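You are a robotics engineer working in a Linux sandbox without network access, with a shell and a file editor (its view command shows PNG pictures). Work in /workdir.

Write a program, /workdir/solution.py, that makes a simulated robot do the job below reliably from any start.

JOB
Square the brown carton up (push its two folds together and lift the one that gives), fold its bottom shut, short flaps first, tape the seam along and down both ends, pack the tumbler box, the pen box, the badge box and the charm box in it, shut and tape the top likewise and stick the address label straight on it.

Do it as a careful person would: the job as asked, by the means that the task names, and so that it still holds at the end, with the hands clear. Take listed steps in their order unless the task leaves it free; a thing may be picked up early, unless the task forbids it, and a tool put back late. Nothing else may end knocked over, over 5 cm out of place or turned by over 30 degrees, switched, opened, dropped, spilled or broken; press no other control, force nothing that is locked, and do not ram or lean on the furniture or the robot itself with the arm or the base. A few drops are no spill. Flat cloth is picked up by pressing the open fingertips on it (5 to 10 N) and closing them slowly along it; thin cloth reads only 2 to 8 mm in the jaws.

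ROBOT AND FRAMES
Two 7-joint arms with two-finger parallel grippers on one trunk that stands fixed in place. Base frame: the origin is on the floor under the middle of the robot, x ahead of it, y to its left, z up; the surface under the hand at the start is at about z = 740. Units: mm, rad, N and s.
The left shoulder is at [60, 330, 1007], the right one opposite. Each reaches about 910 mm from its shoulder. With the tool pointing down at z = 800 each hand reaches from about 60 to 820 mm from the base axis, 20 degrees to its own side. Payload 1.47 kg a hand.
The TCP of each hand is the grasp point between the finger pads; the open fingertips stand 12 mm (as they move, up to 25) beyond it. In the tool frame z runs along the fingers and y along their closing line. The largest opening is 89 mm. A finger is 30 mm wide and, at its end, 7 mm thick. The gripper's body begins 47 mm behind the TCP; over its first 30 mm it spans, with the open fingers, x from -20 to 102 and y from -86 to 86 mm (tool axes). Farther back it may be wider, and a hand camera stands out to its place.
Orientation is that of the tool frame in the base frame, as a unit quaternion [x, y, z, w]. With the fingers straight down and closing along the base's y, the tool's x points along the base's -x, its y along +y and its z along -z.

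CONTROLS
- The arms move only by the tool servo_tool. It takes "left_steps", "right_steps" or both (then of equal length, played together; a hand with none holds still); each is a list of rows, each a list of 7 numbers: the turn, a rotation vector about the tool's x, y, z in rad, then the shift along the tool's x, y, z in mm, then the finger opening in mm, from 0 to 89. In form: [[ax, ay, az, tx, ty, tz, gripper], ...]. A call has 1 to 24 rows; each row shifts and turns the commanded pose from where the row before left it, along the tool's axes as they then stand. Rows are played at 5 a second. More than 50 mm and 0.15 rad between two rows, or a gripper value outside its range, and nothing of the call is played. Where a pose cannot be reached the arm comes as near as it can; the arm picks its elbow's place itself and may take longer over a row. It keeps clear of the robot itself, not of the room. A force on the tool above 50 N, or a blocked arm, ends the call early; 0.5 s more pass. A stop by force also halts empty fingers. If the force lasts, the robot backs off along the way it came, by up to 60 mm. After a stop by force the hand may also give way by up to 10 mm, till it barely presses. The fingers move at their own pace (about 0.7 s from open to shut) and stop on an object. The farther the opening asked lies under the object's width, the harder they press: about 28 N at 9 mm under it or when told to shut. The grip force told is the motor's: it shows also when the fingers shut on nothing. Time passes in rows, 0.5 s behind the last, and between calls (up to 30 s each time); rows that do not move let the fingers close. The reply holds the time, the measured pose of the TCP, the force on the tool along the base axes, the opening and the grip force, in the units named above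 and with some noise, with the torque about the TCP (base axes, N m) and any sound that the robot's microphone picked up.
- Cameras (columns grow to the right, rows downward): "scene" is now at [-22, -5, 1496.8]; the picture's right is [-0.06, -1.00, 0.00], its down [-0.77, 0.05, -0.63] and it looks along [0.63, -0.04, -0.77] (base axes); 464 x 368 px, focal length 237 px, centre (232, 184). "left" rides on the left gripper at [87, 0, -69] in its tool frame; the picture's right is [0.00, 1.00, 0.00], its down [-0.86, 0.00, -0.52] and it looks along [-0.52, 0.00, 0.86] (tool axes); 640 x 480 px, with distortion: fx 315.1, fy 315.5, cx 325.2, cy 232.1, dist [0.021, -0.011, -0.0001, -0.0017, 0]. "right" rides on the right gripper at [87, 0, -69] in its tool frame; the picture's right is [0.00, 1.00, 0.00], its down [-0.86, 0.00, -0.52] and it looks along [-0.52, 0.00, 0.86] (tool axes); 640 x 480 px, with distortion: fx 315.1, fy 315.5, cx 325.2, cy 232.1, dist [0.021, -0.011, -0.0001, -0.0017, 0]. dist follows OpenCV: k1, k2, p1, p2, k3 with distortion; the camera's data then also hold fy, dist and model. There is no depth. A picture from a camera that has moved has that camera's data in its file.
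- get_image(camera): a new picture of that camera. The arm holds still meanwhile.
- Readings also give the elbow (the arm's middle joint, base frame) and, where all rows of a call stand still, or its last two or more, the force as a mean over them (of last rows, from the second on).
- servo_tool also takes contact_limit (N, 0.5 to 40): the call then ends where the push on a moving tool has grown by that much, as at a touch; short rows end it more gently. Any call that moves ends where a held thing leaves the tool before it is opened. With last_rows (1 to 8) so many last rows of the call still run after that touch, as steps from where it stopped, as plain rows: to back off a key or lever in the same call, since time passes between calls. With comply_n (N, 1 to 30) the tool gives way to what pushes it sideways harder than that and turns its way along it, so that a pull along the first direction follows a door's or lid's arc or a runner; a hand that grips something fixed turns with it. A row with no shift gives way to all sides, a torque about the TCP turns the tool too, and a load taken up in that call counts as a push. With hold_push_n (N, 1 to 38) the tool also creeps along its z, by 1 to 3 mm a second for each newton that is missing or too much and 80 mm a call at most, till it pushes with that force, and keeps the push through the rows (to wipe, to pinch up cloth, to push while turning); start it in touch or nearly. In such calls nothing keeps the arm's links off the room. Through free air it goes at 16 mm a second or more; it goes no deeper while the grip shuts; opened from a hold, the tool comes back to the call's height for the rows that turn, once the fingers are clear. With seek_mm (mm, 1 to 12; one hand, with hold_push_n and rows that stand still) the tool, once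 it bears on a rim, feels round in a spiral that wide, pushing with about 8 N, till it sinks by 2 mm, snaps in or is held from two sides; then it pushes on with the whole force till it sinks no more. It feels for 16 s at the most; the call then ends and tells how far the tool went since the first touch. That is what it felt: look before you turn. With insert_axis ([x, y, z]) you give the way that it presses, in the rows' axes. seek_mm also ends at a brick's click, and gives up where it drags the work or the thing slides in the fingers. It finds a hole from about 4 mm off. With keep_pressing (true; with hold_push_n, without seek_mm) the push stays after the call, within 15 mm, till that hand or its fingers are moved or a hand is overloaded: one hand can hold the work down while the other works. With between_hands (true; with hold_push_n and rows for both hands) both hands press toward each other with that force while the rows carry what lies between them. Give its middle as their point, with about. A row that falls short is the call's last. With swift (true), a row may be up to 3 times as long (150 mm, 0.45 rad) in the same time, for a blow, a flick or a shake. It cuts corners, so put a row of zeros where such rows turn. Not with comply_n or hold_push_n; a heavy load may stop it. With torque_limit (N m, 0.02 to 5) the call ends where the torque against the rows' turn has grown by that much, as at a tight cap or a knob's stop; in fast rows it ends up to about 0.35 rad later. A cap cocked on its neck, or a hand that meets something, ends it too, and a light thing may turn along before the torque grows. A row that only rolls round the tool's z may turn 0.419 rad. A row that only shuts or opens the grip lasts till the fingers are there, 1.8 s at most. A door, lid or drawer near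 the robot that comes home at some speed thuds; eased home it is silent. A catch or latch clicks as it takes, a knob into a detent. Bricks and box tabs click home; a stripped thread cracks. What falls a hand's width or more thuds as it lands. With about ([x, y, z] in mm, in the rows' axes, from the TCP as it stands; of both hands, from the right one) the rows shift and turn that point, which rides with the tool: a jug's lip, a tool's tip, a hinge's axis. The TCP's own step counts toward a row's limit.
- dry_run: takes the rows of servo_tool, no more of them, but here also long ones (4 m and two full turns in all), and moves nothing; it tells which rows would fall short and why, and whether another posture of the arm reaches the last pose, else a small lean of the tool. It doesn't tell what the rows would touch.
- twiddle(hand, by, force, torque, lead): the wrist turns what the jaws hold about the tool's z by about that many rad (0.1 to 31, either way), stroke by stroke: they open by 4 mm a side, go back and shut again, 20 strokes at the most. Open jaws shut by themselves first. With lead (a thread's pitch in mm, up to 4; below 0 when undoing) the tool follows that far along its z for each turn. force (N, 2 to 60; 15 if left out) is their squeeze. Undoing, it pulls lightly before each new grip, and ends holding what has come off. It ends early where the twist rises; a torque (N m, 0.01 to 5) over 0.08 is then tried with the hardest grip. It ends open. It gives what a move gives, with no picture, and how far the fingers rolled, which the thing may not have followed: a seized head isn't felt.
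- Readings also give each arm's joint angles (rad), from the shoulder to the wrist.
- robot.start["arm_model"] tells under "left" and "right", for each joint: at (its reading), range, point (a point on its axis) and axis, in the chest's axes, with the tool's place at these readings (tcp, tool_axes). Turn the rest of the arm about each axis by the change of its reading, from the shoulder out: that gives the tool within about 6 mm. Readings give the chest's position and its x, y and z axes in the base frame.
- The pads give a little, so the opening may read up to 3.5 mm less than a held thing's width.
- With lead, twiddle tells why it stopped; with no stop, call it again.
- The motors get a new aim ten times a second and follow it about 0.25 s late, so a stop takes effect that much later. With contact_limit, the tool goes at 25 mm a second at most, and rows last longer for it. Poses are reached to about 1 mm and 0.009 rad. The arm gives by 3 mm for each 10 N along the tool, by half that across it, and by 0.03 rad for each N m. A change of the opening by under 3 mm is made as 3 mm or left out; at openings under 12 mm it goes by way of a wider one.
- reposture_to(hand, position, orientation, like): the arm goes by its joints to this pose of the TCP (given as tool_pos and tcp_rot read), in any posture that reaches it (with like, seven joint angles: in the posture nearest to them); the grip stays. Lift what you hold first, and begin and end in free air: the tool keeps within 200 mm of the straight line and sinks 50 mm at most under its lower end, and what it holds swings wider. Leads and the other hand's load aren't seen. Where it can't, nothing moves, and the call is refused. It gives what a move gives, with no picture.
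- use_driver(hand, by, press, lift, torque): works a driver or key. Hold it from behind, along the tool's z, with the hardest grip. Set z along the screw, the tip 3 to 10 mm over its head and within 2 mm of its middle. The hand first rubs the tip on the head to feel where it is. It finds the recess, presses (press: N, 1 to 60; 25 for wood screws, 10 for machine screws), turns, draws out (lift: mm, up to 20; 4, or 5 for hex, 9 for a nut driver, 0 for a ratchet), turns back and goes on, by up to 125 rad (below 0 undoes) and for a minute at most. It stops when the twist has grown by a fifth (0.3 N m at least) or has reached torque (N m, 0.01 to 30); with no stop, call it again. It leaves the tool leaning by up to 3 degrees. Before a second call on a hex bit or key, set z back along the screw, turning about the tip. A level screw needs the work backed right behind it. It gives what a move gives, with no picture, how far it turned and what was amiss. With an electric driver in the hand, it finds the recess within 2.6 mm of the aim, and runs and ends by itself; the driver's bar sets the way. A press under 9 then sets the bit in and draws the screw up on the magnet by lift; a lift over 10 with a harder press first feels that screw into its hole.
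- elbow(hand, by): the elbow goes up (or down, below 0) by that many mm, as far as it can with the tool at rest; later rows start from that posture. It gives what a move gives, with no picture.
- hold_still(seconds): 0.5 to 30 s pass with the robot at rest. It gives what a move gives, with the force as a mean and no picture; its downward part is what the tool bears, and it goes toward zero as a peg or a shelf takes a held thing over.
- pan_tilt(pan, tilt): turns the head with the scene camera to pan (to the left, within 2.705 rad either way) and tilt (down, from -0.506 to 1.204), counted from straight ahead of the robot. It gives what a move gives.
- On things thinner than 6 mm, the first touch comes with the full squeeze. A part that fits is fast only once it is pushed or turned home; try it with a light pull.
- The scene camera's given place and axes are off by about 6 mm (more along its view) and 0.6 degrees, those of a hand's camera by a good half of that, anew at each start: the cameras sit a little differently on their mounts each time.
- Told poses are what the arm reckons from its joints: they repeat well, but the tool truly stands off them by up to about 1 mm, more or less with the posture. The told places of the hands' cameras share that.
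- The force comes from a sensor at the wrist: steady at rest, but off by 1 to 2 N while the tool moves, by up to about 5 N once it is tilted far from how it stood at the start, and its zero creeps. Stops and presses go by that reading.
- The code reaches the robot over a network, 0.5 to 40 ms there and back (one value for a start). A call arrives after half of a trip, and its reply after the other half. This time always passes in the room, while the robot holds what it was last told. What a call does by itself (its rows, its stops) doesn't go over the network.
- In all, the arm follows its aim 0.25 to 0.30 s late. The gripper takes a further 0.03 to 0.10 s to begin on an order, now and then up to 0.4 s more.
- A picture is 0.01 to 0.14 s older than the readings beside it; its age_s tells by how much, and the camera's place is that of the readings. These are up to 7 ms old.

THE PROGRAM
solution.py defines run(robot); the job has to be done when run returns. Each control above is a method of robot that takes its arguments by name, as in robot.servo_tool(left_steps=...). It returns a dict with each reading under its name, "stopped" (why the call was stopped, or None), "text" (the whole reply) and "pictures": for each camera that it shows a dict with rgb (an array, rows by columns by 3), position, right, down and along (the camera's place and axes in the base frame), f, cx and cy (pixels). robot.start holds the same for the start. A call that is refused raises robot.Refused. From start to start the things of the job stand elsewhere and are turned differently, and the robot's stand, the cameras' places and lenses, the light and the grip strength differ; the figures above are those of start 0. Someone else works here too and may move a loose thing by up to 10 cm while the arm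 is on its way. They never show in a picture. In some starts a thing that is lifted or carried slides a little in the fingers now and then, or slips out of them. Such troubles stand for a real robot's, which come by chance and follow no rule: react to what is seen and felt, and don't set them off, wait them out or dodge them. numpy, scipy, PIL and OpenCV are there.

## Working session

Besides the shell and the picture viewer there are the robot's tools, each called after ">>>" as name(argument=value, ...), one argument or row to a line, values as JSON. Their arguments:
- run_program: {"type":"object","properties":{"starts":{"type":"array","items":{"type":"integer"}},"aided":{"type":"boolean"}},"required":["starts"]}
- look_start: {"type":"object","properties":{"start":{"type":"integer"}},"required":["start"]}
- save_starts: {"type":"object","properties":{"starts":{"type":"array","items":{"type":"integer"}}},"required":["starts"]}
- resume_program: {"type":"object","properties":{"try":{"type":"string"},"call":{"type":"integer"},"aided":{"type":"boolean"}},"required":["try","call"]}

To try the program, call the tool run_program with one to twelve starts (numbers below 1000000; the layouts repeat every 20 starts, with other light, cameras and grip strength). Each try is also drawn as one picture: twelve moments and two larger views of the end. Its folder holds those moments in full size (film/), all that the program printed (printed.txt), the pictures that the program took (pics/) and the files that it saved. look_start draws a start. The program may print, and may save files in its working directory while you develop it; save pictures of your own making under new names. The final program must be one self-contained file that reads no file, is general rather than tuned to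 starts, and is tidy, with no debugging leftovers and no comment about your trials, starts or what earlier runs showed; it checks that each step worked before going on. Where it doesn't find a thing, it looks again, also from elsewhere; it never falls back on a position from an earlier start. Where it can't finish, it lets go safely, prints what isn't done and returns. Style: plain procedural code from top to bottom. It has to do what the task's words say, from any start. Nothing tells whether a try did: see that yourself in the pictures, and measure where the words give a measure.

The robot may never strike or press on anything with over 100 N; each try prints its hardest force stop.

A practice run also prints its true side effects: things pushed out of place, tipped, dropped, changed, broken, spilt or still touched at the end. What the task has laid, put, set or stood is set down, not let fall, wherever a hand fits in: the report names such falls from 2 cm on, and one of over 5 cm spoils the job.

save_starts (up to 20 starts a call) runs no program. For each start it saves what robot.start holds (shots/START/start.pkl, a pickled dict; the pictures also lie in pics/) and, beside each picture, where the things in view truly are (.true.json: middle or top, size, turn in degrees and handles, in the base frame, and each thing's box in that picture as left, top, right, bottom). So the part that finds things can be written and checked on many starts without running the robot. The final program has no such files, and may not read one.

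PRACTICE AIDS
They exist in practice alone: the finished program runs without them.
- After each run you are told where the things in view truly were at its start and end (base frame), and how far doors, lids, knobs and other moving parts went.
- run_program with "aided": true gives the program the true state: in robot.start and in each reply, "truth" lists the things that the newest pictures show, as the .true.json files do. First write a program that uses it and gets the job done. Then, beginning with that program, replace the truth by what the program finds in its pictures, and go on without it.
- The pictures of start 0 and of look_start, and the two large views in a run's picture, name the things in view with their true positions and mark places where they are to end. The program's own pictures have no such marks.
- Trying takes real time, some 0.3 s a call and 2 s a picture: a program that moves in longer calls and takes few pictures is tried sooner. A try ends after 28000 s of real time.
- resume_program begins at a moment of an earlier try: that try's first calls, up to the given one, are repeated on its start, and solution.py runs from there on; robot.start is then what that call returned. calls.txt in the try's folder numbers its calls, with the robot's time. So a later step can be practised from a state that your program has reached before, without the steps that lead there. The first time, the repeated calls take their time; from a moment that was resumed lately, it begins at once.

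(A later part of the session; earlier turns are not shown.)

```bash
cd /workdir/src; ls -la; wc -l p*_*.py; cat mk.sh
```

```text
total 136
drwxr-xr-x  2 agent agent  4096 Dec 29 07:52 .
drwxr-xr-x 10 agent agent  4096 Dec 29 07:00 ..
-rw-r--r--  1 agent agent  6784 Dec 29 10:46 d0_debug.py
-rwxr-xr-x  1 agent agent   136 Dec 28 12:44 mk.sh
-rw-r--r--  1 agent agent 20160 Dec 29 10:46 p1_motion.py
-rw-r--r--  1 agent agent  7860 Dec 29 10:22 p2_vision.py
-rw-r--r--  1 agent agent  6978 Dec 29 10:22 p3_find.py
-rw-r--r--  1 agent agent 14484 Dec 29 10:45 p4_boxes.py
-rw-r--r--  1 agent agent 18560 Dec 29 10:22 p5_carton.py
-rw-r--r--  1 agent agent 18415 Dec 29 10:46 p6_tape.py
-rw-r--r--  1 agent agent  4163 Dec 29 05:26 p7_label.py
-rw-r--r--  1 agent agent  1648 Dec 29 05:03 p8_run.py
-rwxr-xr-x  1 agent agent   366 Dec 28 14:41 rs.sh
-rw-r--r--  1 agent agent  2328 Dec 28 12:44 t1.py
-rw-r--r--  1 agent agent  1235 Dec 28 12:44 undefined.py
  486 p1_motion.py
  148 p2_vision.py
  156 p3_find.py
  306 p4_boxes.py
  359 p5_carton.py
  397 p6_tape.py
   86 p7_label.py
   38 p8_run.py
 1976 total
#!/bin/bash
cd /workdir/src; cat "$@" > ../solution.py; python3 -m py_compile ../solution.py; python3 undefined.py ../solution.py; date
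```

```bash
cd /workdir/src; cat p1_motion.py
```

```text
"""Makes up the order carton, packs it, tapes it and labels it.

Units are mm, N, s and degrees (joints in rad). A pose is (place of the TCP, tool axes, finger opening).
A step that cannot be finished raises RuntimeError with the reason.
"""
import itertools
import re

import cv2
import numpy as np
from scipy.spatial.transform import Rotation

X, Y, Z = np.eye(3)
HANDS = ('left', 'right')
SIDE = {'left': 1, 'right': -1}
TABLE = 740
EASY_POSTURE = np.array([0.6, -0.3, -0.4, 2.0, -0.2, 1.3, 0.0])
PARTS = {'gun': [((-88, -16), (135, 24, 48)), ((35, 10), (100, 100, 60)), ((110, -35), (100, 50, 60))],
         'label block': [((0, 0), (58, 96, 90)), ((0, 0), (117, 78, 92)), ((0, 0), (76, 116, 12))]}

state = {}      # the robot, its last readings and what each hand was last told
things = {}     # name -> upright block on the table: place 'at', heading 'turn' and 'size'


# ---------------------------------------------------------------- geometry

def sin(angle):
    return np.sin(np.radians(angle))


def cos(angle):
    return np.cos(np.radians(angle))


def unit(vector):
    return np.asarray(vector, float) / np.linalg.norm(vector)


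def heading(angle):
    return np.array([cos(angle), sin(angle), 0.0])


def bearing(vector):
    return np.degrees(np.arctan2(vector[1], vector[0]))


def wrap(angle, period=360):
    return (angle + period / 2) % period - period / 2


def spin(axis, angle):
    return Rotation.from_rotvec(unit(axis) * np.radians(angle)).as_matrix()


def frame(along, camera_side):
    """Tool axes with the fingers along one direction and the camera toward another."""
    z = unit(along)
    x = unit(camera_side - z * (camera_side @ z))
    return np.column_stack([x, np.cross(z, x), z])


def point(place, height):
    return np.array([place[0], place[1], height], float)


def block(place, turn, size):
    return {'at': point(place, TABLE), 'turn': turn, 'size': np.array(size, float)}


def finger_length(opening):
    """How far the fingertips stand beyond the TCP."""
    return np.interp(opening, [0, 30, 45, 60, 75, 89], [25, 24.3, 23, 21, 17.5, 12])


def tips_at(place, axes, opening):
    return place - finger_length(opening) * axes[:, 2], axes, opening


def tips_on(place, normal, axes, opening):
    """The pose in which the fingertips, their middle over a place, just touch a face with that normal."""
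    stand_off = 15 * abs(normal @ axes[:, 0]) + (7 + opening / 2) * abs(normal @ axes[:, 1])
    return tips_at(place + stand_off * normal, axes, opening)


def shifted(pose, by):
    return (pose[0] + by, *pose[1:])


def opened(pose, opening):
    return pose[0], pose[1], opening


def between(start, goal, count):
    turn = Rotation.from_matrix(start[1].T @ goal[1]).as_rotvec()
    return [(start[0] + (goal[0] - start[0]) * k / count,
             start[1] @ Rotation.from_rotvec(turn * k / count).as_matrix(), goal[2]) for k in range(1, count + 1)]


def apart(one, other):
    """Distance and angle between two poses."""
    return np.linalg.norm(one[0] - other[0]), np.degrees(Rotation.from_matrix(one[1].T @ other[1]).magnitude())


def rows_needed(start, goal, step, twist):
    distance, angle = apart(start, goal)
    return int(max(distance / step, angle / twist)) + 1


def filled_in(path):
    poses = [path[0]]
    for start, goal in zip(path, path[1:]):
        poses += between(start, goal, rows_needed(start, goal, 40, 8))
    return poses


# ---------------------------------------------------------------- room to move

def hand_points(opening, load=()):
    """Points on the skin of the hand and of what it carries, in tool axes."""
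    tip, half = finger_length(opening), opening / 2
    parts = [((-15, 15), (half, half + 8), (tip - 22, tip)), ((-15, 15), (half, half + 16), (tip - 42, tip - 22)),
             ((-15, 15), (0, half + 42), (-47, -33)), ((-30, 30), (0, 52), (-150, -47)),
             ((30, 105), (0, 16), (-95, -62)), ((-58, -30), (0, 25), (-115, -80)), ((-40, 40), (0, 40), (-285, -150))]
    points = []
    for part in parts:
        ticks = [np.linspace(low, high, int((high - low) / 28) + 2) for low, high in part]
        points.append(np.stack(np.meshgrid(*ticks), -1).reshape(-1, 3))
    points = np.vstack(points)
    return np.vstack([points, points * [1, -1, 1], np.reshape(load, (-1, 3))])


def gaps(points, blocks):
    """The distance of each point from the nearest block, below 0 inside."""
    nearest = np.full(points.shape[:-1], 999.0)
    for thing in blocks:
        along, offset = heading(thing['turn']), points - thing['at']
        outside = np.stack([abs(offset @ along) - thing['size'][0] / 2,
                            abs(offset @ np.cross(Z, along)) - thing['size'][1] / 2, offset[..., 2] - thing['size'][2]])
        nearest = np.minimum(nearest, np.linalg.norm(np.maximum(outside, 0), axis=0) + np.minimum(outside.max(0), 0))
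    return nearest


def parts_of(name, thing):
    return [block(thing['at'] + spin(Z, thing['turn']) @ point(middle, 0), thing['turn'], size)
            for middle, size in PARTS.get(name, [((0, 0), thing['size'])])]


def others(*names):
    return state['fixtures'] + [part for name, thing in things.items() if name not in names for part in parts_of(name, thing)]


def swept(poses, load=()):
    return np.vstack([place + hand_points(opening, load) @ axes.T for place, axes, opening in poses])


def points_of(thing):
    """Points all through a block."""
    ticks = [np.linspace(-side / 2, side / 2, int(side / 25) + 2) for side in thing['size']]
    local = np.stack(np.meshgrid(*ticks), -1).reshape(-1, 3) + thing['size'][2] / 2 * Z
    return thing['at'] + local @ spin(Z, thing['turn']).T


def clearance(poses, blocks, load=()):
    return gaps(swept(poses, load), blocks).min()


# ---------------------------------------------------------------- the arms' joints

def arm_chain(hand, postures):
    """Tool place, tool axes, joint places and joint axes for each row of joint angles."""
    model = state['model'][hand]
    axes, origin = np.tile(np.eye(3), (len(postures), 1, 1)), np.tile(state['chest'], (len(postures), 1))
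    places, directions = [], []
    for axis, place, angle in zip(model['axis'], model['point'], (postures - model['at']).T[:, :, None, None]):
        places.append(axes @ place + origin)
        directions.append(axes @ axis)
        skew = np.cross(np.eye(3), unit(axis))
        axes = axes @ (np.eye(3) + np.sin(angle) * skew + (1 - np.cos(angle)) * (skew @ skew))
        origin = places[-1] - axes @ place
    return axes @ model['tcp'] + origin, axes @ model['tool_axes'].T, np.stack(places, 1), np.stack(directions, 1)


def solve_arm(hand, pose, postures, rounds):
    """Draws each posture to the pose by the least change; gives the postures, their misses and joint places."""
    limits = state['model'][hand]['range']
    for _ in range(rounds):
        place, axes, joints, directions = arm_chain(hand, postures)
        error = np.c_[(pose[0] - place) / 300, np.cross(axes, pose[1], axisa=1, axisb=0).sum(1) / 2]
        jacobian = np.concatenate([np.cross(directions, place[:, None] - joints) / 300, directions], 2)
        normal = jacobian.transpose(0, 2, 1) @ jacobian + 1e-3 * np.eye(6)
        change = (jacobian @ np.linalg.solve(normal, error[..., None]))[..., 0]
        change *= np.minimum(1, 0.4 / (1e-9 + abs(change).max(1)))[:, None]
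        postures = np.clip(postures + change, *limits.T)
    place, axes, joints, _ = arm_chain(hand, postures)
    return postures, np.linalg.norm(pose[0] - place, axis=1) + 100 * np.linalg.norm(axes - pose[1], axis=(1, 2)), joints


def ease(hand, postures, path):
    """How well the arm follows a path from each posture: about its least margin to a joint limit, in rad."""
    low, high = state['model'][hand]['range'].T
    score = np.full(len(postures), 0.5)
    for pose in filled_in(path):
        after, miss, joints = solve_arm(hand, pose, postures, 3)
        forearm = np.linspace(joints[:, 3], joints[:, 5], 5)
        score = np.min([score, np.minimum(after - low, high - after).min(1) - np.maximum(0, miss - 2) / 10,
                        0.9 - abs(after - postures).max(1), (joints[:, 3, 2] - 880) / 300, (joints[:, 5, 2] - TABLE - 60) / 100,
                        (gaps(forearm, others()).min(0) - 50) / 100], axis=0)
        postures = after
    return score


def postures_for(hand, path, count=120):
    """Postures at the start of a path, each with its ease."""
    seeds = np.random.default_rng(0).uniform(-1, 1, (count, 7)) * [1.2, 0.8, 1.2, 0.6, 2.8, 1.5, 2.8]
    postures, miss, _ = solve_arm(hand, path[0], EASY_POSTURE + seeds, 30)
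    postures = postures[miss < 2]
    return postures, ease(hand, postures, path) if len(postures) else np.zeros(0)


def reachable(hand, path, margin=0.15):
    if any(stretch(hand, pose) > 730 for pose in path):
        return False
    return max(postures_for(hand, path, 60)[1], default=0) > margin


def shoulder(hand):
    return state['chest'] + state['model'][hand]['point'][0]


def stretch(hand, pose):
    """The distance of the wrist from the shoulder."""
    return np.linalg.norm(pose[0] - 247 * pose[1][:, 2] - shoulder(hand))


# ---------------------------------------------------------------- readings and moves

def note(reply):
    state['readings'].update(reply)
    state['sounds'] += re.findall(r'\b(rip|snap)\b', reply['text'])       # of tape coming off its roll, and parting
    return reply


def reading(hand, name):
    return np.array(state['readings'][hand + '_' + name], float)


def measured(hand):
    return reading(hand, 'tool_pos'), Rotation.from_quat(reading(hand, 'tcp_rot')).as_matrix(), state['aim'][hand][2]


def aim(hand):
    return state['aim'][hand]


def force(hand):
    return reading(hand, 'contact_force')


def wait(seconds):
    note(state['robot'].hold_still(seconds=seconds))


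def begin(robot):
    state.update(robot=robot, readings=dict(robot.start), chest=np.array(robot.start['chest position'], float),
                 aim={hand: (None, None, 89) for hand in HANDS}, load={hand: () for hand in HANDS}, fixtures=[], touches=[],
                 sounds=[], slide=0, camera_error={hand: np.zeros(3) for hand in HANDS},
                 tints={camera: [] for camera in (*HANDS, 'scene')})
    things.clear()
    state['model'] = {hand: {key: np.array(value, float) for key, value in robot.start['arm_model'][hand].items()}
                      for hand in HANDS}
    state['aim'] = {hand: measured(hand) for hand in HANDS}


def rows_of(poses):
    return [np.r_[Rotation.from_matrix(a[1].T @ b[1]).as_rotvec(), a[1].T @ (b[0] - a[0]), b[2]].tolist()
            for a, b in zip(poses, poses[1:])]


def move(paths, step=40, twist=7.5, resumes=4, **limits):
    """Takes one hand or both through their lists of poses. Gives why it was stopped, or None.

    The robot also stops where open fingertips lose touch with a thing; then the move goes on.
    Any stop eases both hands, so one that was holding the work down is made to press again.
    """
    poses = {hand: [aim(hand)] for hand in paths}
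    for goals in zip(*paths.values()):
        count = max(rows_needed(poses[hand][-1], goal, step, twist) for hand, goal in zip(paths, goals))
        for hand, goal in zip(paths, goals):
            poses[hand] += between(poses[hand][-1], goal, count)
    for first in range(0, min(map(len, poses.values())) - 1, 24):
        rows = {}
        for hand in paths:
            part = poses[hand][first:first + 25]
            rows[hand + '_steps'] = rows_of(part)
            state['aim'][hand] = part[-1]
        reply = note(state['robot'].servo_tool(**rows, **limits))
        if reply['stopped']:
            pressing = {hand: [aim(hand)] for hand in HANDS if hand not in paths and 3 < apart(aim(hand), measured(hand))[0] < 20}
            state['aim'] = {hand: measured(hand) for hand in HANDS}
            if pressing and resumes:
                move(pressing, 5, twist, resumes - 1)
            lost = re.search(r'row (\d+) \((\w+) hand\): the held thing left', reply['stopped'])
            if lost and resumes and not len(state['load'][lost[2]]):
                return move({hand: poses[hand][first + int(lost[1]):] for hand in paths}, step, twist, resumes - 1, **limits)
            return reply['stopped']
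        for hand in paths:
            distance, angle = apart(aim(hand), measured(hand))
            if max(distance, 2 * angle) > 10 + 3 * np.linalg.norm(force(hand)):
                state['aim'][hand] = measured(hand)
                if 'the other arm' in reply['text']:
                    part_elbows()
                return 'the %s arm fell short' % hand
    return None


def go(hand, *path, **options):
    return move({hand: path}, **options)


def insist(stopped):
    if stopped:
        raise RuntimeError('a move was stopped: ' + stopped)


def both(pose_of, *stages, **options):
    """Moves both hands through the same stages; pose_of(hand, *stage) is a hand's pose at a stage."""
    return move({hand: [pose_of(hand, *stage) for stage in stages] for hand in HANDS}, **options)


def bear_down(hand, pose, newtons):
    """Presses down at a pose with that force; gives how far above the pose the hand stays."""
    depth = 0
    for _ in range(7):
        go(hand, shifted(pose, -depth * Z), step=8)
        missing = newtons - force(hand)[2]
        if abs(missing) < 2:
            break
        depth += np.clip(0.6 * missing, -7, 7)
    return measured(hand)[0][2] - pose[0][2]


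def back_off(hand, *path):
    """A move away from a touch, slow at first."""
    stopped = go(hand, path[0], step=15)
    return go(hand, *path) if stopped or path[1:] else None


def set_jaws(hand, opening):
    if go(hand, opened(aim(hand), opening)):
        go(hand, opened(aim(hand), opening))


def raised(hand, pose, height):
    """The pose lifted to a height, and drawn toward the shoulder as far as the arm's length demands."""
    pose = shifted(pose, max(0, height - pose[0][2]) * Z)
    for _ in range(40):
        if stretch(hand, pose) > 670:
            pose = shifted(pose, 10 * unit(point(shoulder(hand) - pose[0] + 247 * pose[1][:, 2], 0)))
    return pose


def way_over(hand, start, goal):
    """The lowest way from one pose to another that keeps the hand and its load off everything."""
    load = state['load'][hand]
    room = min(25, clearance([start, goal], others(), load) - 2)
    way = [start, goal]
    for height in range(880, 1240, 50):
        if clearance(filled_in(way), others(), load) >= room:
            break
        way = [start, raised(hand, start, height), opened(raised(hand, goal, height), goal[2]), goal]
    return way


def swing_room(hand, *postures):
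    """The hand's least clearance while the joints turn evenly from one posture to the next."""
    postures = [reading(hand, 'joint angles'), *postures]
    places, axes, _, _ = arm_chain(hand, np.vstack([np.linspace(a, b, 16) for a, b in zip(postures, postures[1:])]))
    return clearance([(place, axis, 89) for place, axis in zip(places, axes)], others(), state['load'][hand])


def swing(hand, posture, halvings=2):
    """Turns the joints evenly to a posture, in halves where the robot refuses the whole swing."""
    place, axes, _, _ = arm_chain(hand, posture[None])
    try:
        note(state['robot'].reposture_to(hand=hand, position=place[0].tolist(), like=posture.tolist(),
                                         orientation=Rotation.from_matrix(axes[0]).as_quat().tolist()))
    except state['robot'].Refused:
        halfway = (reading(hand, 'joint angles') + posture) / 2
        return halvings > 0 and swing(hand, halfway, halvings - 1) and swing(hand, posture, halvings - 1)
    state['aim'][hand] = measured(hand)
    return True


def swing_like(hand, pose, posture):
    """Turns the arm by its joints to a pose or above it, in about the given posture, if there is room for that."""
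    goals = [solve_arm(hand, shifted(pose, height * Z), posture[None], 30)[0][0] for height in (0, 100, 200)]
    upright = (reading(hand, 'joint angles') + goals[0]) / 2
    upright[[1, 3]] = 0, 2.4        # the upper arm straight up and the forearm level
    ways = [[goal] for goal in goals] + [[upright, goal] for goal in goals]
    return any(swing_room(hand, *way) > 25 and all(swing(hand, stage) for stage in way) for way in ways)


def swing_to(hand, path, tried):
    """Turns the arm by its joints to the start of a path, into a posture not yet tried that can follow the rest."""
    room = min(35, swing_room(hand, reading(hand, 'joint angles')) - 3)
    postures, scores = postures_for(hand, path)
    costs = (0.03 * abs(postures - reading(hand, 'joint angles')).sum(1) + 0.05 * abs(postures - EASY_POSTURE)[:, :4].sum(1)
             - scores)
    refused = []
    for posture in [postures[index] for index in np.argsort(costs) if scores[index] > 0.05]:
        if any(abs(posture - other).max() < 0.5 for other in tried + refused) or swing_room(hand, posture) < room:
            continue
        if swing(hand, posture):
            tried.append(posture)
            return True
        refused.append(posture)
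        if len(refused) > 3:
            break
    return False


def change_posture(hand, path, tried):
    """High above the table, swings the arm into a posture from which it can follow the path, and goes to its start."""
    reach_of_load = np.linalg.norm(np.reshape(state['load'][hand], (-1, 3)), axis=1).max(initial=0)
    height = TABLE + 100 + max(170, things['carton']['size'][2] if 'carton' in things else 0, reach_of_load)
    if aim(hand)[0][2] < height - 30:
        go(hand, raised(hand, aim(hand), height))
    home = (np.array([380, 400 * SIDE[hand], height]), *path[0][1:])
    places = [home, path[0]] if reach_of_load else [path[0], home]
    for toward in (0, 90, -90):
        for entry in [raised(hand, pose, height + more) for more in (0, 150) for pose in places]:
            way = way_over(hand, entry, path[0])
            if swing_to(hand, way + path[1:], tried):
                return go(hand, *way)
        swing_to(hand, [(home[0] + 130 * Z, frame(X - Z, heading(toward)), 89)], [])
    return go(hand, *way_over(hand, aim(hand), path[0]))


def can_follow(hand, path):
    """Whether the arm as it stands gets along a path, both by its model and by the robot's dry run."""
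    poses = [aim(hand), *path]
    return (ease(hand, reading(hand, 'joint angles')[None], poses)[0] > 0.03
            and 'fall short' not in state['robot'].dry_run(**{hand + '_steps': rows_of(poses)[:24]})['text'])


def travel(hand, *path):
    """Brings the hand through free air to the first pose of a path, in a posture that can follow the rest.

    Gives why it was stopped, or None.
    """
    path, stopped, tried = list(path), 'short', []
    way = way_over(hand, aim(hand), path[0])
    if ease(hand, reading(hand, 'joint angles')[None], way + path[1:])[0] > 0.12:
        stopped = go(hand, *way[1:])
    for _ in range(4):
        arrived = not stopped and (len(path) == 1 or can_follow(hand, path[1:]))
        blocked = stopped and 'short' not in stopped
        if arrived or blocked:
            break
        stopped = change_posture(hand, path, tried)
    return stopped


def set_elbow(hand, height):
    note(state['robot'].elbow(hand=hand, by=float(np.clip(height - reading(hand, 'elbow')[2], -300, 300))))


def part_elbows():
    """Raises an elbow that has swung in toward the other arm."""
    for hand in HANDS:
        if SIDE[hand] * reading(hand, 'elbow')[1] < 230:
            set_elbow(hand, 1320)


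def park(hand):
    """Takes the hand to its own side, out of the other's way and out of the head camera's view."""
    place = np.array([330, 520 * SIDE[hand] - 60, 1020.0])
    travel(hand, (place, frame(-Z + 0.4 * X, heading(-60 * SIDE[hand])), aim(hand)[2]))


def take_posture(hand, pose, posture):
    """Brings the hand high above a pose, with the arm in about the given posture."""
    go(hand, raised(hand, aim(hand), 1020))
    if not swing_like(hand, raised(hand, pose, 1020), posture):
        park(hand)
        swing_like(hand, raised(hand, pose, 1020), posture)
```

```bash
cd /workdir/src; cat p6_tape.py
```

```text
# ---------------------------------------------------------------- taping

GUN_TILT = 43       # of the fingers from the normal of the gun's side; the handle then rests against the palm
GRIPPING_POSTURE = np.array([-0.6, -0.3, 0.1, 2.4, 0.9, 0.7, 1.7])
TAPING_POSTURE = np.array([1.6, -1.6, -1.45, 1.5, -0.5, 1.2, -0.25])       # the elbow out to the right
BRIDGING_POSTURE = np.array([0.7, 0.2, 0.15, 1.9, 0.15, 0.5, -0.3])        # the left elbow high, clear of the right wrist
ROLLER = 11         # its radius
PUSH = 10           # on the roller


def gun_pose(roller, ahead, up):
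    """The hand on the gun's handle, from the roller's place, the way that the gun points, and the side of its roll."""
    side = np.cross(ahead, up)
    return roller - 187 * ahead + 33.5 * up + side, frame(ahead * sin(GUN_TILT) - side * cos(GUN_TILT), -ahead), 0


def resting_gun_pose(gun):
    ahead, up = heading(gun['turn']), heading(gun['turn'] + 90)
    return gun_pose(gun['at'] + 141.5 * ahead - 50.5 * up + 31.5 * Z, ahead, up)


def carrying_pose():
    """The gun still on its side, high up to the right of the carton."""
    return gun_pose(np.array([640, -600, 1020]), X, Y)


def taping_pose(along, height, angle):
    """The roller at a place over the seam, with the gun at an angle to the seam."""
    seam = heading(things['carton']['turn'])
    ahead = -seam * cos(angle) - Z * sin(angle)
    return gun_pose(in_carton(along, 0, height) - state['slide'] * ahead, ahead, Z * cos(angle) - seam * sin(angle))


def hovering_pose(top, angle):
    """The gun well above the right end of the carton, turned about the grip."""
    return taping_pose(-170 - 190 * cos(angle + 10), top + 260 - 190 * sin(angle + 10), angle)


def taping_stages(top):
    """The roller's way up the right end, along the seam and down the left end: place, height, gun angle, face's slope.

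    The gun points into each face, since a push across it would pry the jaws open.
    """
    end = LENGTH / 2 + ROLLER
    return ([(-end, top - depth, 143, 180) for depth in (42, 31, 20, 8)]
            + [(along, top + ROLLER, np.interp(along, [-120, 0, 120], [108, 88, 50]), 90) for along in np.linspace(-114, 114, 11)]
            + [(end, top - depth, 12, 0) for depth in (6, 18, 30, 42)])


def approach_path(top):
    along, height, angle, _ = taping_stages(top)[0]
    return [hovering_pose(top, angle), taping_pose(along - 30, top + 50, angle), taping_pose(along - 30, height, angle)]


def leaving_path(top, along, height, angle):
    """Off the face that the roller is on, and up. A level gun would bring the wrist against the left shoulder."""
    away = np.sign(along) * (height < top)
    return [taping_pose(along + 12 * away, height + 15 * (not away), angle), taping_pose(along + 12 * away, top + 45, max(angle, 35))]


def stroke_path(top):
    stages = [stage[:3] for stage in taping_stages(top)]
    return approach_path(top) + [taping_pose(*stage) for stage in stages] + leaving_path(top, *stages[-1])


def has_gun():
    """A twist can wedge the handle, so that the jaws stand wider than it is."""
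    return 18 < reading('right', 'width') < 45 and reading('right', 'finger_force') > 8


def butt_pose(gun, camera_side, lean, rise=0):
    """The hand on the butt of a gun that rests on its nose at an angle rise. The fingers point toward the nose by lean."""
    ahead, up = heading(gun['turn']), heading(gun['turn'] + 90 - 180 * gun['form'])
    grip = spin(np.cross(Z, ahead), rise) @ (33 * Z - (262 + rise / 4) * ahead)
    return gun['at'] + 150 * ahead - 16 * up + grip, frame(ahead * sin(lean) - Z * cos(lean), camera_side * ahead), 0


def gun_lane():
    """Where a gun that lay badly is put straight, clear of the carton and of the table's edges."""
    near, left = state['table']
    return dict(block((max(560, near + 270), max(-620, left - 1060)), 0, state['gun home']['size']), form=0)


def is_handy(path):
    """Whether the right hand gets along a path at the gun, with the arm neither stretched nor folded up."""
    return (all(270 < stretch('right', pose) < 695 for pose in path) and clearance(filled_in(path), others('gun')) > 8
            and reachable('right', path))


def flip_gun(side):
    """Lifts the gun by its butt, swings it past plumb and lays it down over its nose, on its other side.

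    The hand draws back as it sinks, or the nose would stub on the table.
    """
    lane = gun_lane()
    things.pop('gun')
    state['load']['right'] = np.vstack([cuboid((70, 130, 285)) @ spin(Y, -side * angle) for angle in (0, 25, 50)])
    go('right', raised('right', aim('right'), TABLE + 340), step=12)
    arc = [shifted(butt_pose(lane, -side, np.interp(rise, [0, 70], [25, 70]), rise), np.interp(rise, [40, 80], [-40, 40]) * X)
           for rise in range(80, -1, -10)]
    if has_gun():
        insist(travel('right', shifted(arc[0], 50 * Z), *arc) and has_gun())
    for pose in arc:
        for drawn_back in (0,) if pose is arc[-1] else (0, 15, 30):
            if not has_gun() or not go('right', shifted(pose, -drawn_back * X), step=10, twist=4, contact_limit=15):
                break
    things['gun'] = lane


def turn_gun_round():
    """Takes a gun that lies badly by its butt, and flips it or draws it straight. One out of reach is slid nearer first."""
    gun, lane = things['gun'], gun_lane()
    for lean, side in itertools.product((40, 15, -10, -30), (-1, 1)):
        grip, flip = opened(butt_pose(gun, side, lean), 56), gun['form'] and lean == 40
        drawn = [dict(gun, at=lane['at'], turn=turn) for turn in np.linspace(wrap(gun['turn']), 0, 7)]
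        onward = [raised('right', grip, TABLE + 340)] if flip else [butt_pose(stage, side, lean) for stage in drawn]
        path = [over(grip), grip, *onward]
        if is_handy(path):
            break
    else:
        way = lane['at'] - gun['at']
        return slide('gun', [way * min(1, most / np.linalg.norm(way)) for most in (160, 80)], 10)
    insist(travel('right', *path))
    found = match(picture('right'), 'gun', [forms_of('gun')[gun['form']][1]], gun['at'], [gun['turn']])
    if found['seen'] > 0.5 and np.linalg.norm(found['at'] - gun['at']) < 20:
        grip = opened(butt_pose(dict(gun, at=found['at'], turn=found['turn']), side, lean), 56)
    if not (go('right', over(grip), over(grip, 45), step=25) or go('right', grip, contact_limit=8)):
        set_jaws('right', 0)
    if has_gun() and flip:
        flip_gun(side)
    elif has_gun():
        go('right', *onward, step=12, twist=5, contact_limit=15)
        things['gun'] = drawn[-1]
    release('right', 56)
    back_off('right', over(aim('right')))


def tip_gun_over(view):
    """Draws a gun that stands on its edge over by the top of its roll, which is sought at both ends of the handle."""
    handle = things['gun']
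    ahead = max(heading(handle['turn']), -heading(handle['turn']), key=lambda way: sample(
        view, coloured(view, 'tape'), handle['at'] + 70 * Z + np.linspace(80, 130, 12)[:, None] * way).sum())
    middle = handle['at'] + 115 * ahead
    for way in (np.cross(ahead, Z), np.cross(Z, ahead)):
        if on_table(middle + 90 * way) and gaps((middle + 70 * way + 20 * Z)[None], others('gun'))[0] > 15:
            things['gun'] = block(middle + 14 * way, bearing(ahead), (100, 30, 108))
            return slide('gun', [65 * way - 9 * Z], 8)
    raise RuntimeError('there is no room to lay the tape gun on its side')


def take_gun():
    """Grips the gun by its handle, coming down behind the roll, and lifts it."""
    for _ in range(8):
        view = find('gun')
        gun = things['gun']
        if gun['form'] == 2:
            tip_gun_over(view)
            continue
        rest = opened(resting_gun_pose(gun), 56)
        ready = shifted(over(rest, 20), 125 * Z)
        path = [ready, rest, raised('right', rest, 1000), carrying_pose()]
        if not is_home(gun) and (gun['form'] or not is_handy(path)):
            turn_gun_round()
            continue
        swing_like('right', carrying_pose(), GRIPPING_POSTURE)
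        insist(travel('right', *path))
        found = match(picture('right'), 'gun', [forms_of('gun')[0][1]], gun['at'], [gun['turn']])
        if found['seen'] < 0.15 or np.linalg.norm(found['at'] - gun['at']) > 20:
            continue
        if not (go('right', shifted(ready, -85 * Z), step=25) or go('right', over(rest, 20), rest, contact_limit=8)):
            set_jaws('right', 0)
            if holds('right', 23) and not go('right', shifted(aim('right'), 50 * Z), step=8) and holds('right', 23):
                body = np.vstack([points_of(part) for part in parts_of('gun', things.pop('gun'))])
                state['load']['right'], state['slide'] = (body - rest[0]) @ rest[1], 0
                return
        set_jaws('right', 56)
        back_off('right', over(aim('right'), 20), ready)
    raise RuntimeError('the tape gun could not be picked up')


def lay_gun_down():
    """Lays the gun at its own place, if it is still in the hand."""
    rest = resting_gun_pose(state['gun home'])
    if has_gun():
        swing_like('right', carrying_pose(), GRIPPING_POSTURE)
        above = [raised('right', rest, 1000), shifted(rest, 60 * Z)]
        stopped = travel('right', *above, rest) or go('right', above[1], step=30)
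        insist(has_gun() and stopped)
    if has_gun():
        lower('right', rest)
    release('right', 56)
    things['gun'] = state['gun home']
    back_off('right', over(aim('right'), 20), raised('right', over(aim('right'), 20), 950))


def is_home(gun):
    home = state['gun home']
    return gun['form'] == 0 and np.linalg.norm(gun['at'] - home['at']) < 25 and abs(wrap(gun['turn'] - home['turn'])) < 15


def keep_gun_at_home():
    """Looks whether the gun lies where it belongs, and brings it there if it slipped from the hand."""
    for _ in range(4):
        find('gun')
        if is_home(things['gun']):
            return
        take_gun()
        lay_gun_down()
    raise RuntimeError('the tape gun could not be put back')


def holding_pose(top):
    """The fingertips stand apart; on a single point the carton would swivel under the roller's last push."""
    return tips_on(in_carton(68, 65, top), Z, pitched(heading(things['carton']['turn'] - 40), 35), 30)


def bridge_flaps(top):
    """The left fingertips press both long flaps shut, one on each side of the seam."""
    seam = heading(things['carton']['turn'])
    path = [tips_on(in_carton(70, 0, top + height), Z, pitched(seam, pitch), 76)
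            for height, pitch in ((85, 60), (0, 60), (-5, 48), (-8, 35))]
    make_way('left', *path)
    take_posture('left', path[0], BRIDGING_POSTURE)
    insist(travel('left', *path, holding_pose(top), shifted(holding_pose(top), 120 * Z)))
    set_elbow('left', 1300)
    insist(go('left', *path[1:], step=7, twist=4))
    if bear_down('left', shifted(path[-1], 8 * Z), 23) > 7:
        raise RuntimeError('the flaps do not lie flat')


def hold_beside_seam(top):
    """The left fingertips leave the seam to the gun and hold the carton down by its far flap."""
    pose = holding_pose(top)
    back_off('left', shifted(aim('left'), 35 * Z))
    insist(go('left', opened(shifted(pose, 35 * Z), 76), shifted(pose, 25 * Z)))
    bear_down('left', pose, 24)


def push_on(normal):
    return (force('right') - state['tare']) @ normal


def roll(stages, extra):
    """Rolls along one face with an even push. Gives the depth, beyond the arm's give, that this took."""
    seam = heading(things['carton']['turn'])
    for along, height, angle, slope in stages:
        normal = seam * cos(slope) + Z * sin(slope)
        give = 0.7 + 1.1 * sin(angle + 10 - slope) ** 2       # mm per N
        state['roller at'] = along, height, angle
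        for _ in range(5):
            insist(go('right', shifted(taping_pose(along, height, angle), -(PUSH * give + extra) * normal), step=6, twist=3))
            missing = PUSH - push_on(normal)
            if reading('right', 'width') > 23.5:
                missing = min(missing, 0)
            extra += 0.7 * missing * give
            if abs(extra) > 20 or reading('right', 'width') > 28:
                raise RuntimeError('the gun or the carton has shifted')
            if missing < 1.5:
                break
    return extra


def allow_for_slide(extra):
    """A roller that meets the carton early shows that the gun has slid forward in the jaws."""
    early = max(0, -3 - extra)
    state['slide'] += early
    if state['slide'] > 28:
        raise RuntimeError('the gun has slid too far in the jaws')
    return extra + early


def check_tape_runs():
    """The tape does not take under a roller that stands askew."""
    if 'rip' not in state['sounds']:
        raise RuntimeError('no tape comes off the roll')
    state['sounds'] = [sound for sound in state['sounds'] if sound != 'rip']


def round_corner(along, height, angle):
    """Carries the last push on toward an edge, so that the roller goes over it by itself."""
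    pressed = aim('right')[0] - taping_pose(*state['roller at'])[0]
    state['roller at'] = along, height, angle
    insist(go('right', shifted(taping_pose(along, height, angle), pressed), step=4, twist=3))


def poise_gun(top):
    """Brings the gun over the right end, in the posture in which the arm can make the whole stroke."""
    hover = approach_path(top)[0]
    entry = shifted(hover, np.array([0, -120, 0]))
    insist(go('right', raised('right', aim('right'), 1000), carrying_pose(), step=30))
    if not swing_like('right', entry, TAPING_POSTURE):
        insist(change_posture('right', [entry, *stroke_path(top)], []))
    insist(go('right', entry, hover))
    if not has_gun():
        raise RuntimeError('the gun has slipped from the hand')
    set_elbow('right', 1075)
    wait(0.5)
    state['tare'] = force('right')      # the gun's weight, and the sensor's zero at this tilt


def touch_right_end(top):
    """Comes down beside the right end and feels for it with the roller. Gives how much farther it is than it seemed."""
    along, height, angle, _ = taping_stages(top)[0]
    hover, above, beside = approach_path(top)
    insist(go('right', hover, above, step=25))
    state['roller at'], state['sounds'] = (along - 30, height, angle), []
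    insist(go('right', beside, contact_limit=7))
    go('right', taping_pose(along + 12, height, angle), step=3, contact_limit=4)
    return 3 + (measured('right')[0] - taping_pose(along, height, angle)[0]) @ heading(things['carton']['turn'])


def run_tape(top):
    """The roller comes clear of each edge before it is pushed onto the next face; pushed into an edge it would jam."""
    stages = taping_stages(top)
    roll(stages[:4], allow_for_slide(touch_right_end(top)) - 5)
    for height in range(2, 40, 5):
        round_corner(stages[0][0], top + height, 135)
        if height > ROLLER and push_on(-heading(things['carton']['turn'])) < 2:
            break
    check_tape_runs()
    insist(go('right', taping_pose(stages[4][0], top + max(height, ROLLER + 4), stages[4][2]), step=6, twist=3))
    extra = allow_for_slide(roll(stages[4:10], -2))
    check_tape_runs()
    hold_beside_seam(top)
    allow_for_slide(roll(stages[10:-4], extra))
    check_tape_runs()
    round_corner(LENGTH / 2 + 6, top + ROLLER, 32)
    along, height, angle, _ = stages[-4]
    insist(go('right', taping_pose(along + 8, top + 3, 22), taping_pose(along + 8, height, angle), step=4, twist=3))
    roll(stages[-4:], -2)
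    if 'snap' in state['sounds']:
        raise RuntimeError('the tape parted on the way')


def lift_gun(top):
    """Draws the gun off the carton, which cuts the tape, and takes it back above it, under the left arm."""
    if 'roller at' in state:
        along, height, angle = state.pop('roller at')
        offset = measured('right')[0] - taping_pose(along, height, angle)[0]
        path = [shifted(pose, point(offset, max(0, offset[2]))) for pose in leaving_path(top, along, height, angle)]
        if back_off('right', *path):
            go('right', taping_pose(along + 6 * np.sign(along), top + 60, max(angle, 50)), step=10, twist=4)
        go('right', taping_pose(min(along, -60), top + 90, max(angle, 35)), hovering_pose(top, 60))


def tape_share(view, places):
    """The share of these places in line with the seam at which the tape stands out from the card beside it."""
    across = heading(things['carton']['turn'] - 90)
    points = np.array([[place + offset * across for offset in (-12, -6, 6, 12, -56, -46, 46, 56)] for place in places])
    saturation, value = (np.median(sample(view, view[key], points).reshape(-1, 2, 4), axis=2) for key in ('saturation', 'value'))
    return np.mean((saturation[:, 0] > saturation[:, 1] + 0.08) | (value[:, 0] > 1.12 * value[:, 1]))


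def is_taped(top):
    """Looks at the seam and at both ends."""
    size = (LENGTH, WIDTH, top - TABLE)
    state['carton forms'] = [(size, [(cuboid(size), 1), (cuboid((LENGTH - 20, 56, 0), foot=size[2]), 0)])]
    if tape_share(find_carton(), [in_carton(along, 0, top) for along in range(-110, 111, 10)]) < 0.85:
        state['carton forms'] = [folded_form(top)]
        things['carton']['size'][2] += 60
        return False
    for hand, aside in (('right', 85), ('left', -40)):
        tail = [in_carton(SIDE[hand] * LENGTH / 2, 0, top - depth) for depth in range(12, 41, 4)]
        if tape_share(look(hand, tail[-1], 260, 45, aside), tail) < 0.85:
            return False
    return True


def tape_seam(top):
    """A stroke that was broken off is made again; from the third on, how the tape looks decides alone."""
    for stroke in range(7):
        persist(bridge_flaps, top)
        things['carton']['size'][2] = top - TABLE
        take_gun()
        try:
            poise_gun(top)
            run_tape(top)
            finished = True
        except RuntimeError as trouble:
            print('A stroke of tape was broken off: %s.' % trouble)
            finished = stroke >= 2
        lift_gun(top)
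        lay_gun_down()
        back_off('left', shifted(aim('left'), 100 * Z))
        try:
            keep_gun_at_home()
        except RuntimeError as trouble:
            if has_gun():
                raise
            print('The tape gun is not back in its place: %s.' % trouble)
        taped = is_taped(top)
        centre_carton(top)
        if taped and finished:
            return
    raise RuntimeError('the tape does not run along the seam and down both ends')
```

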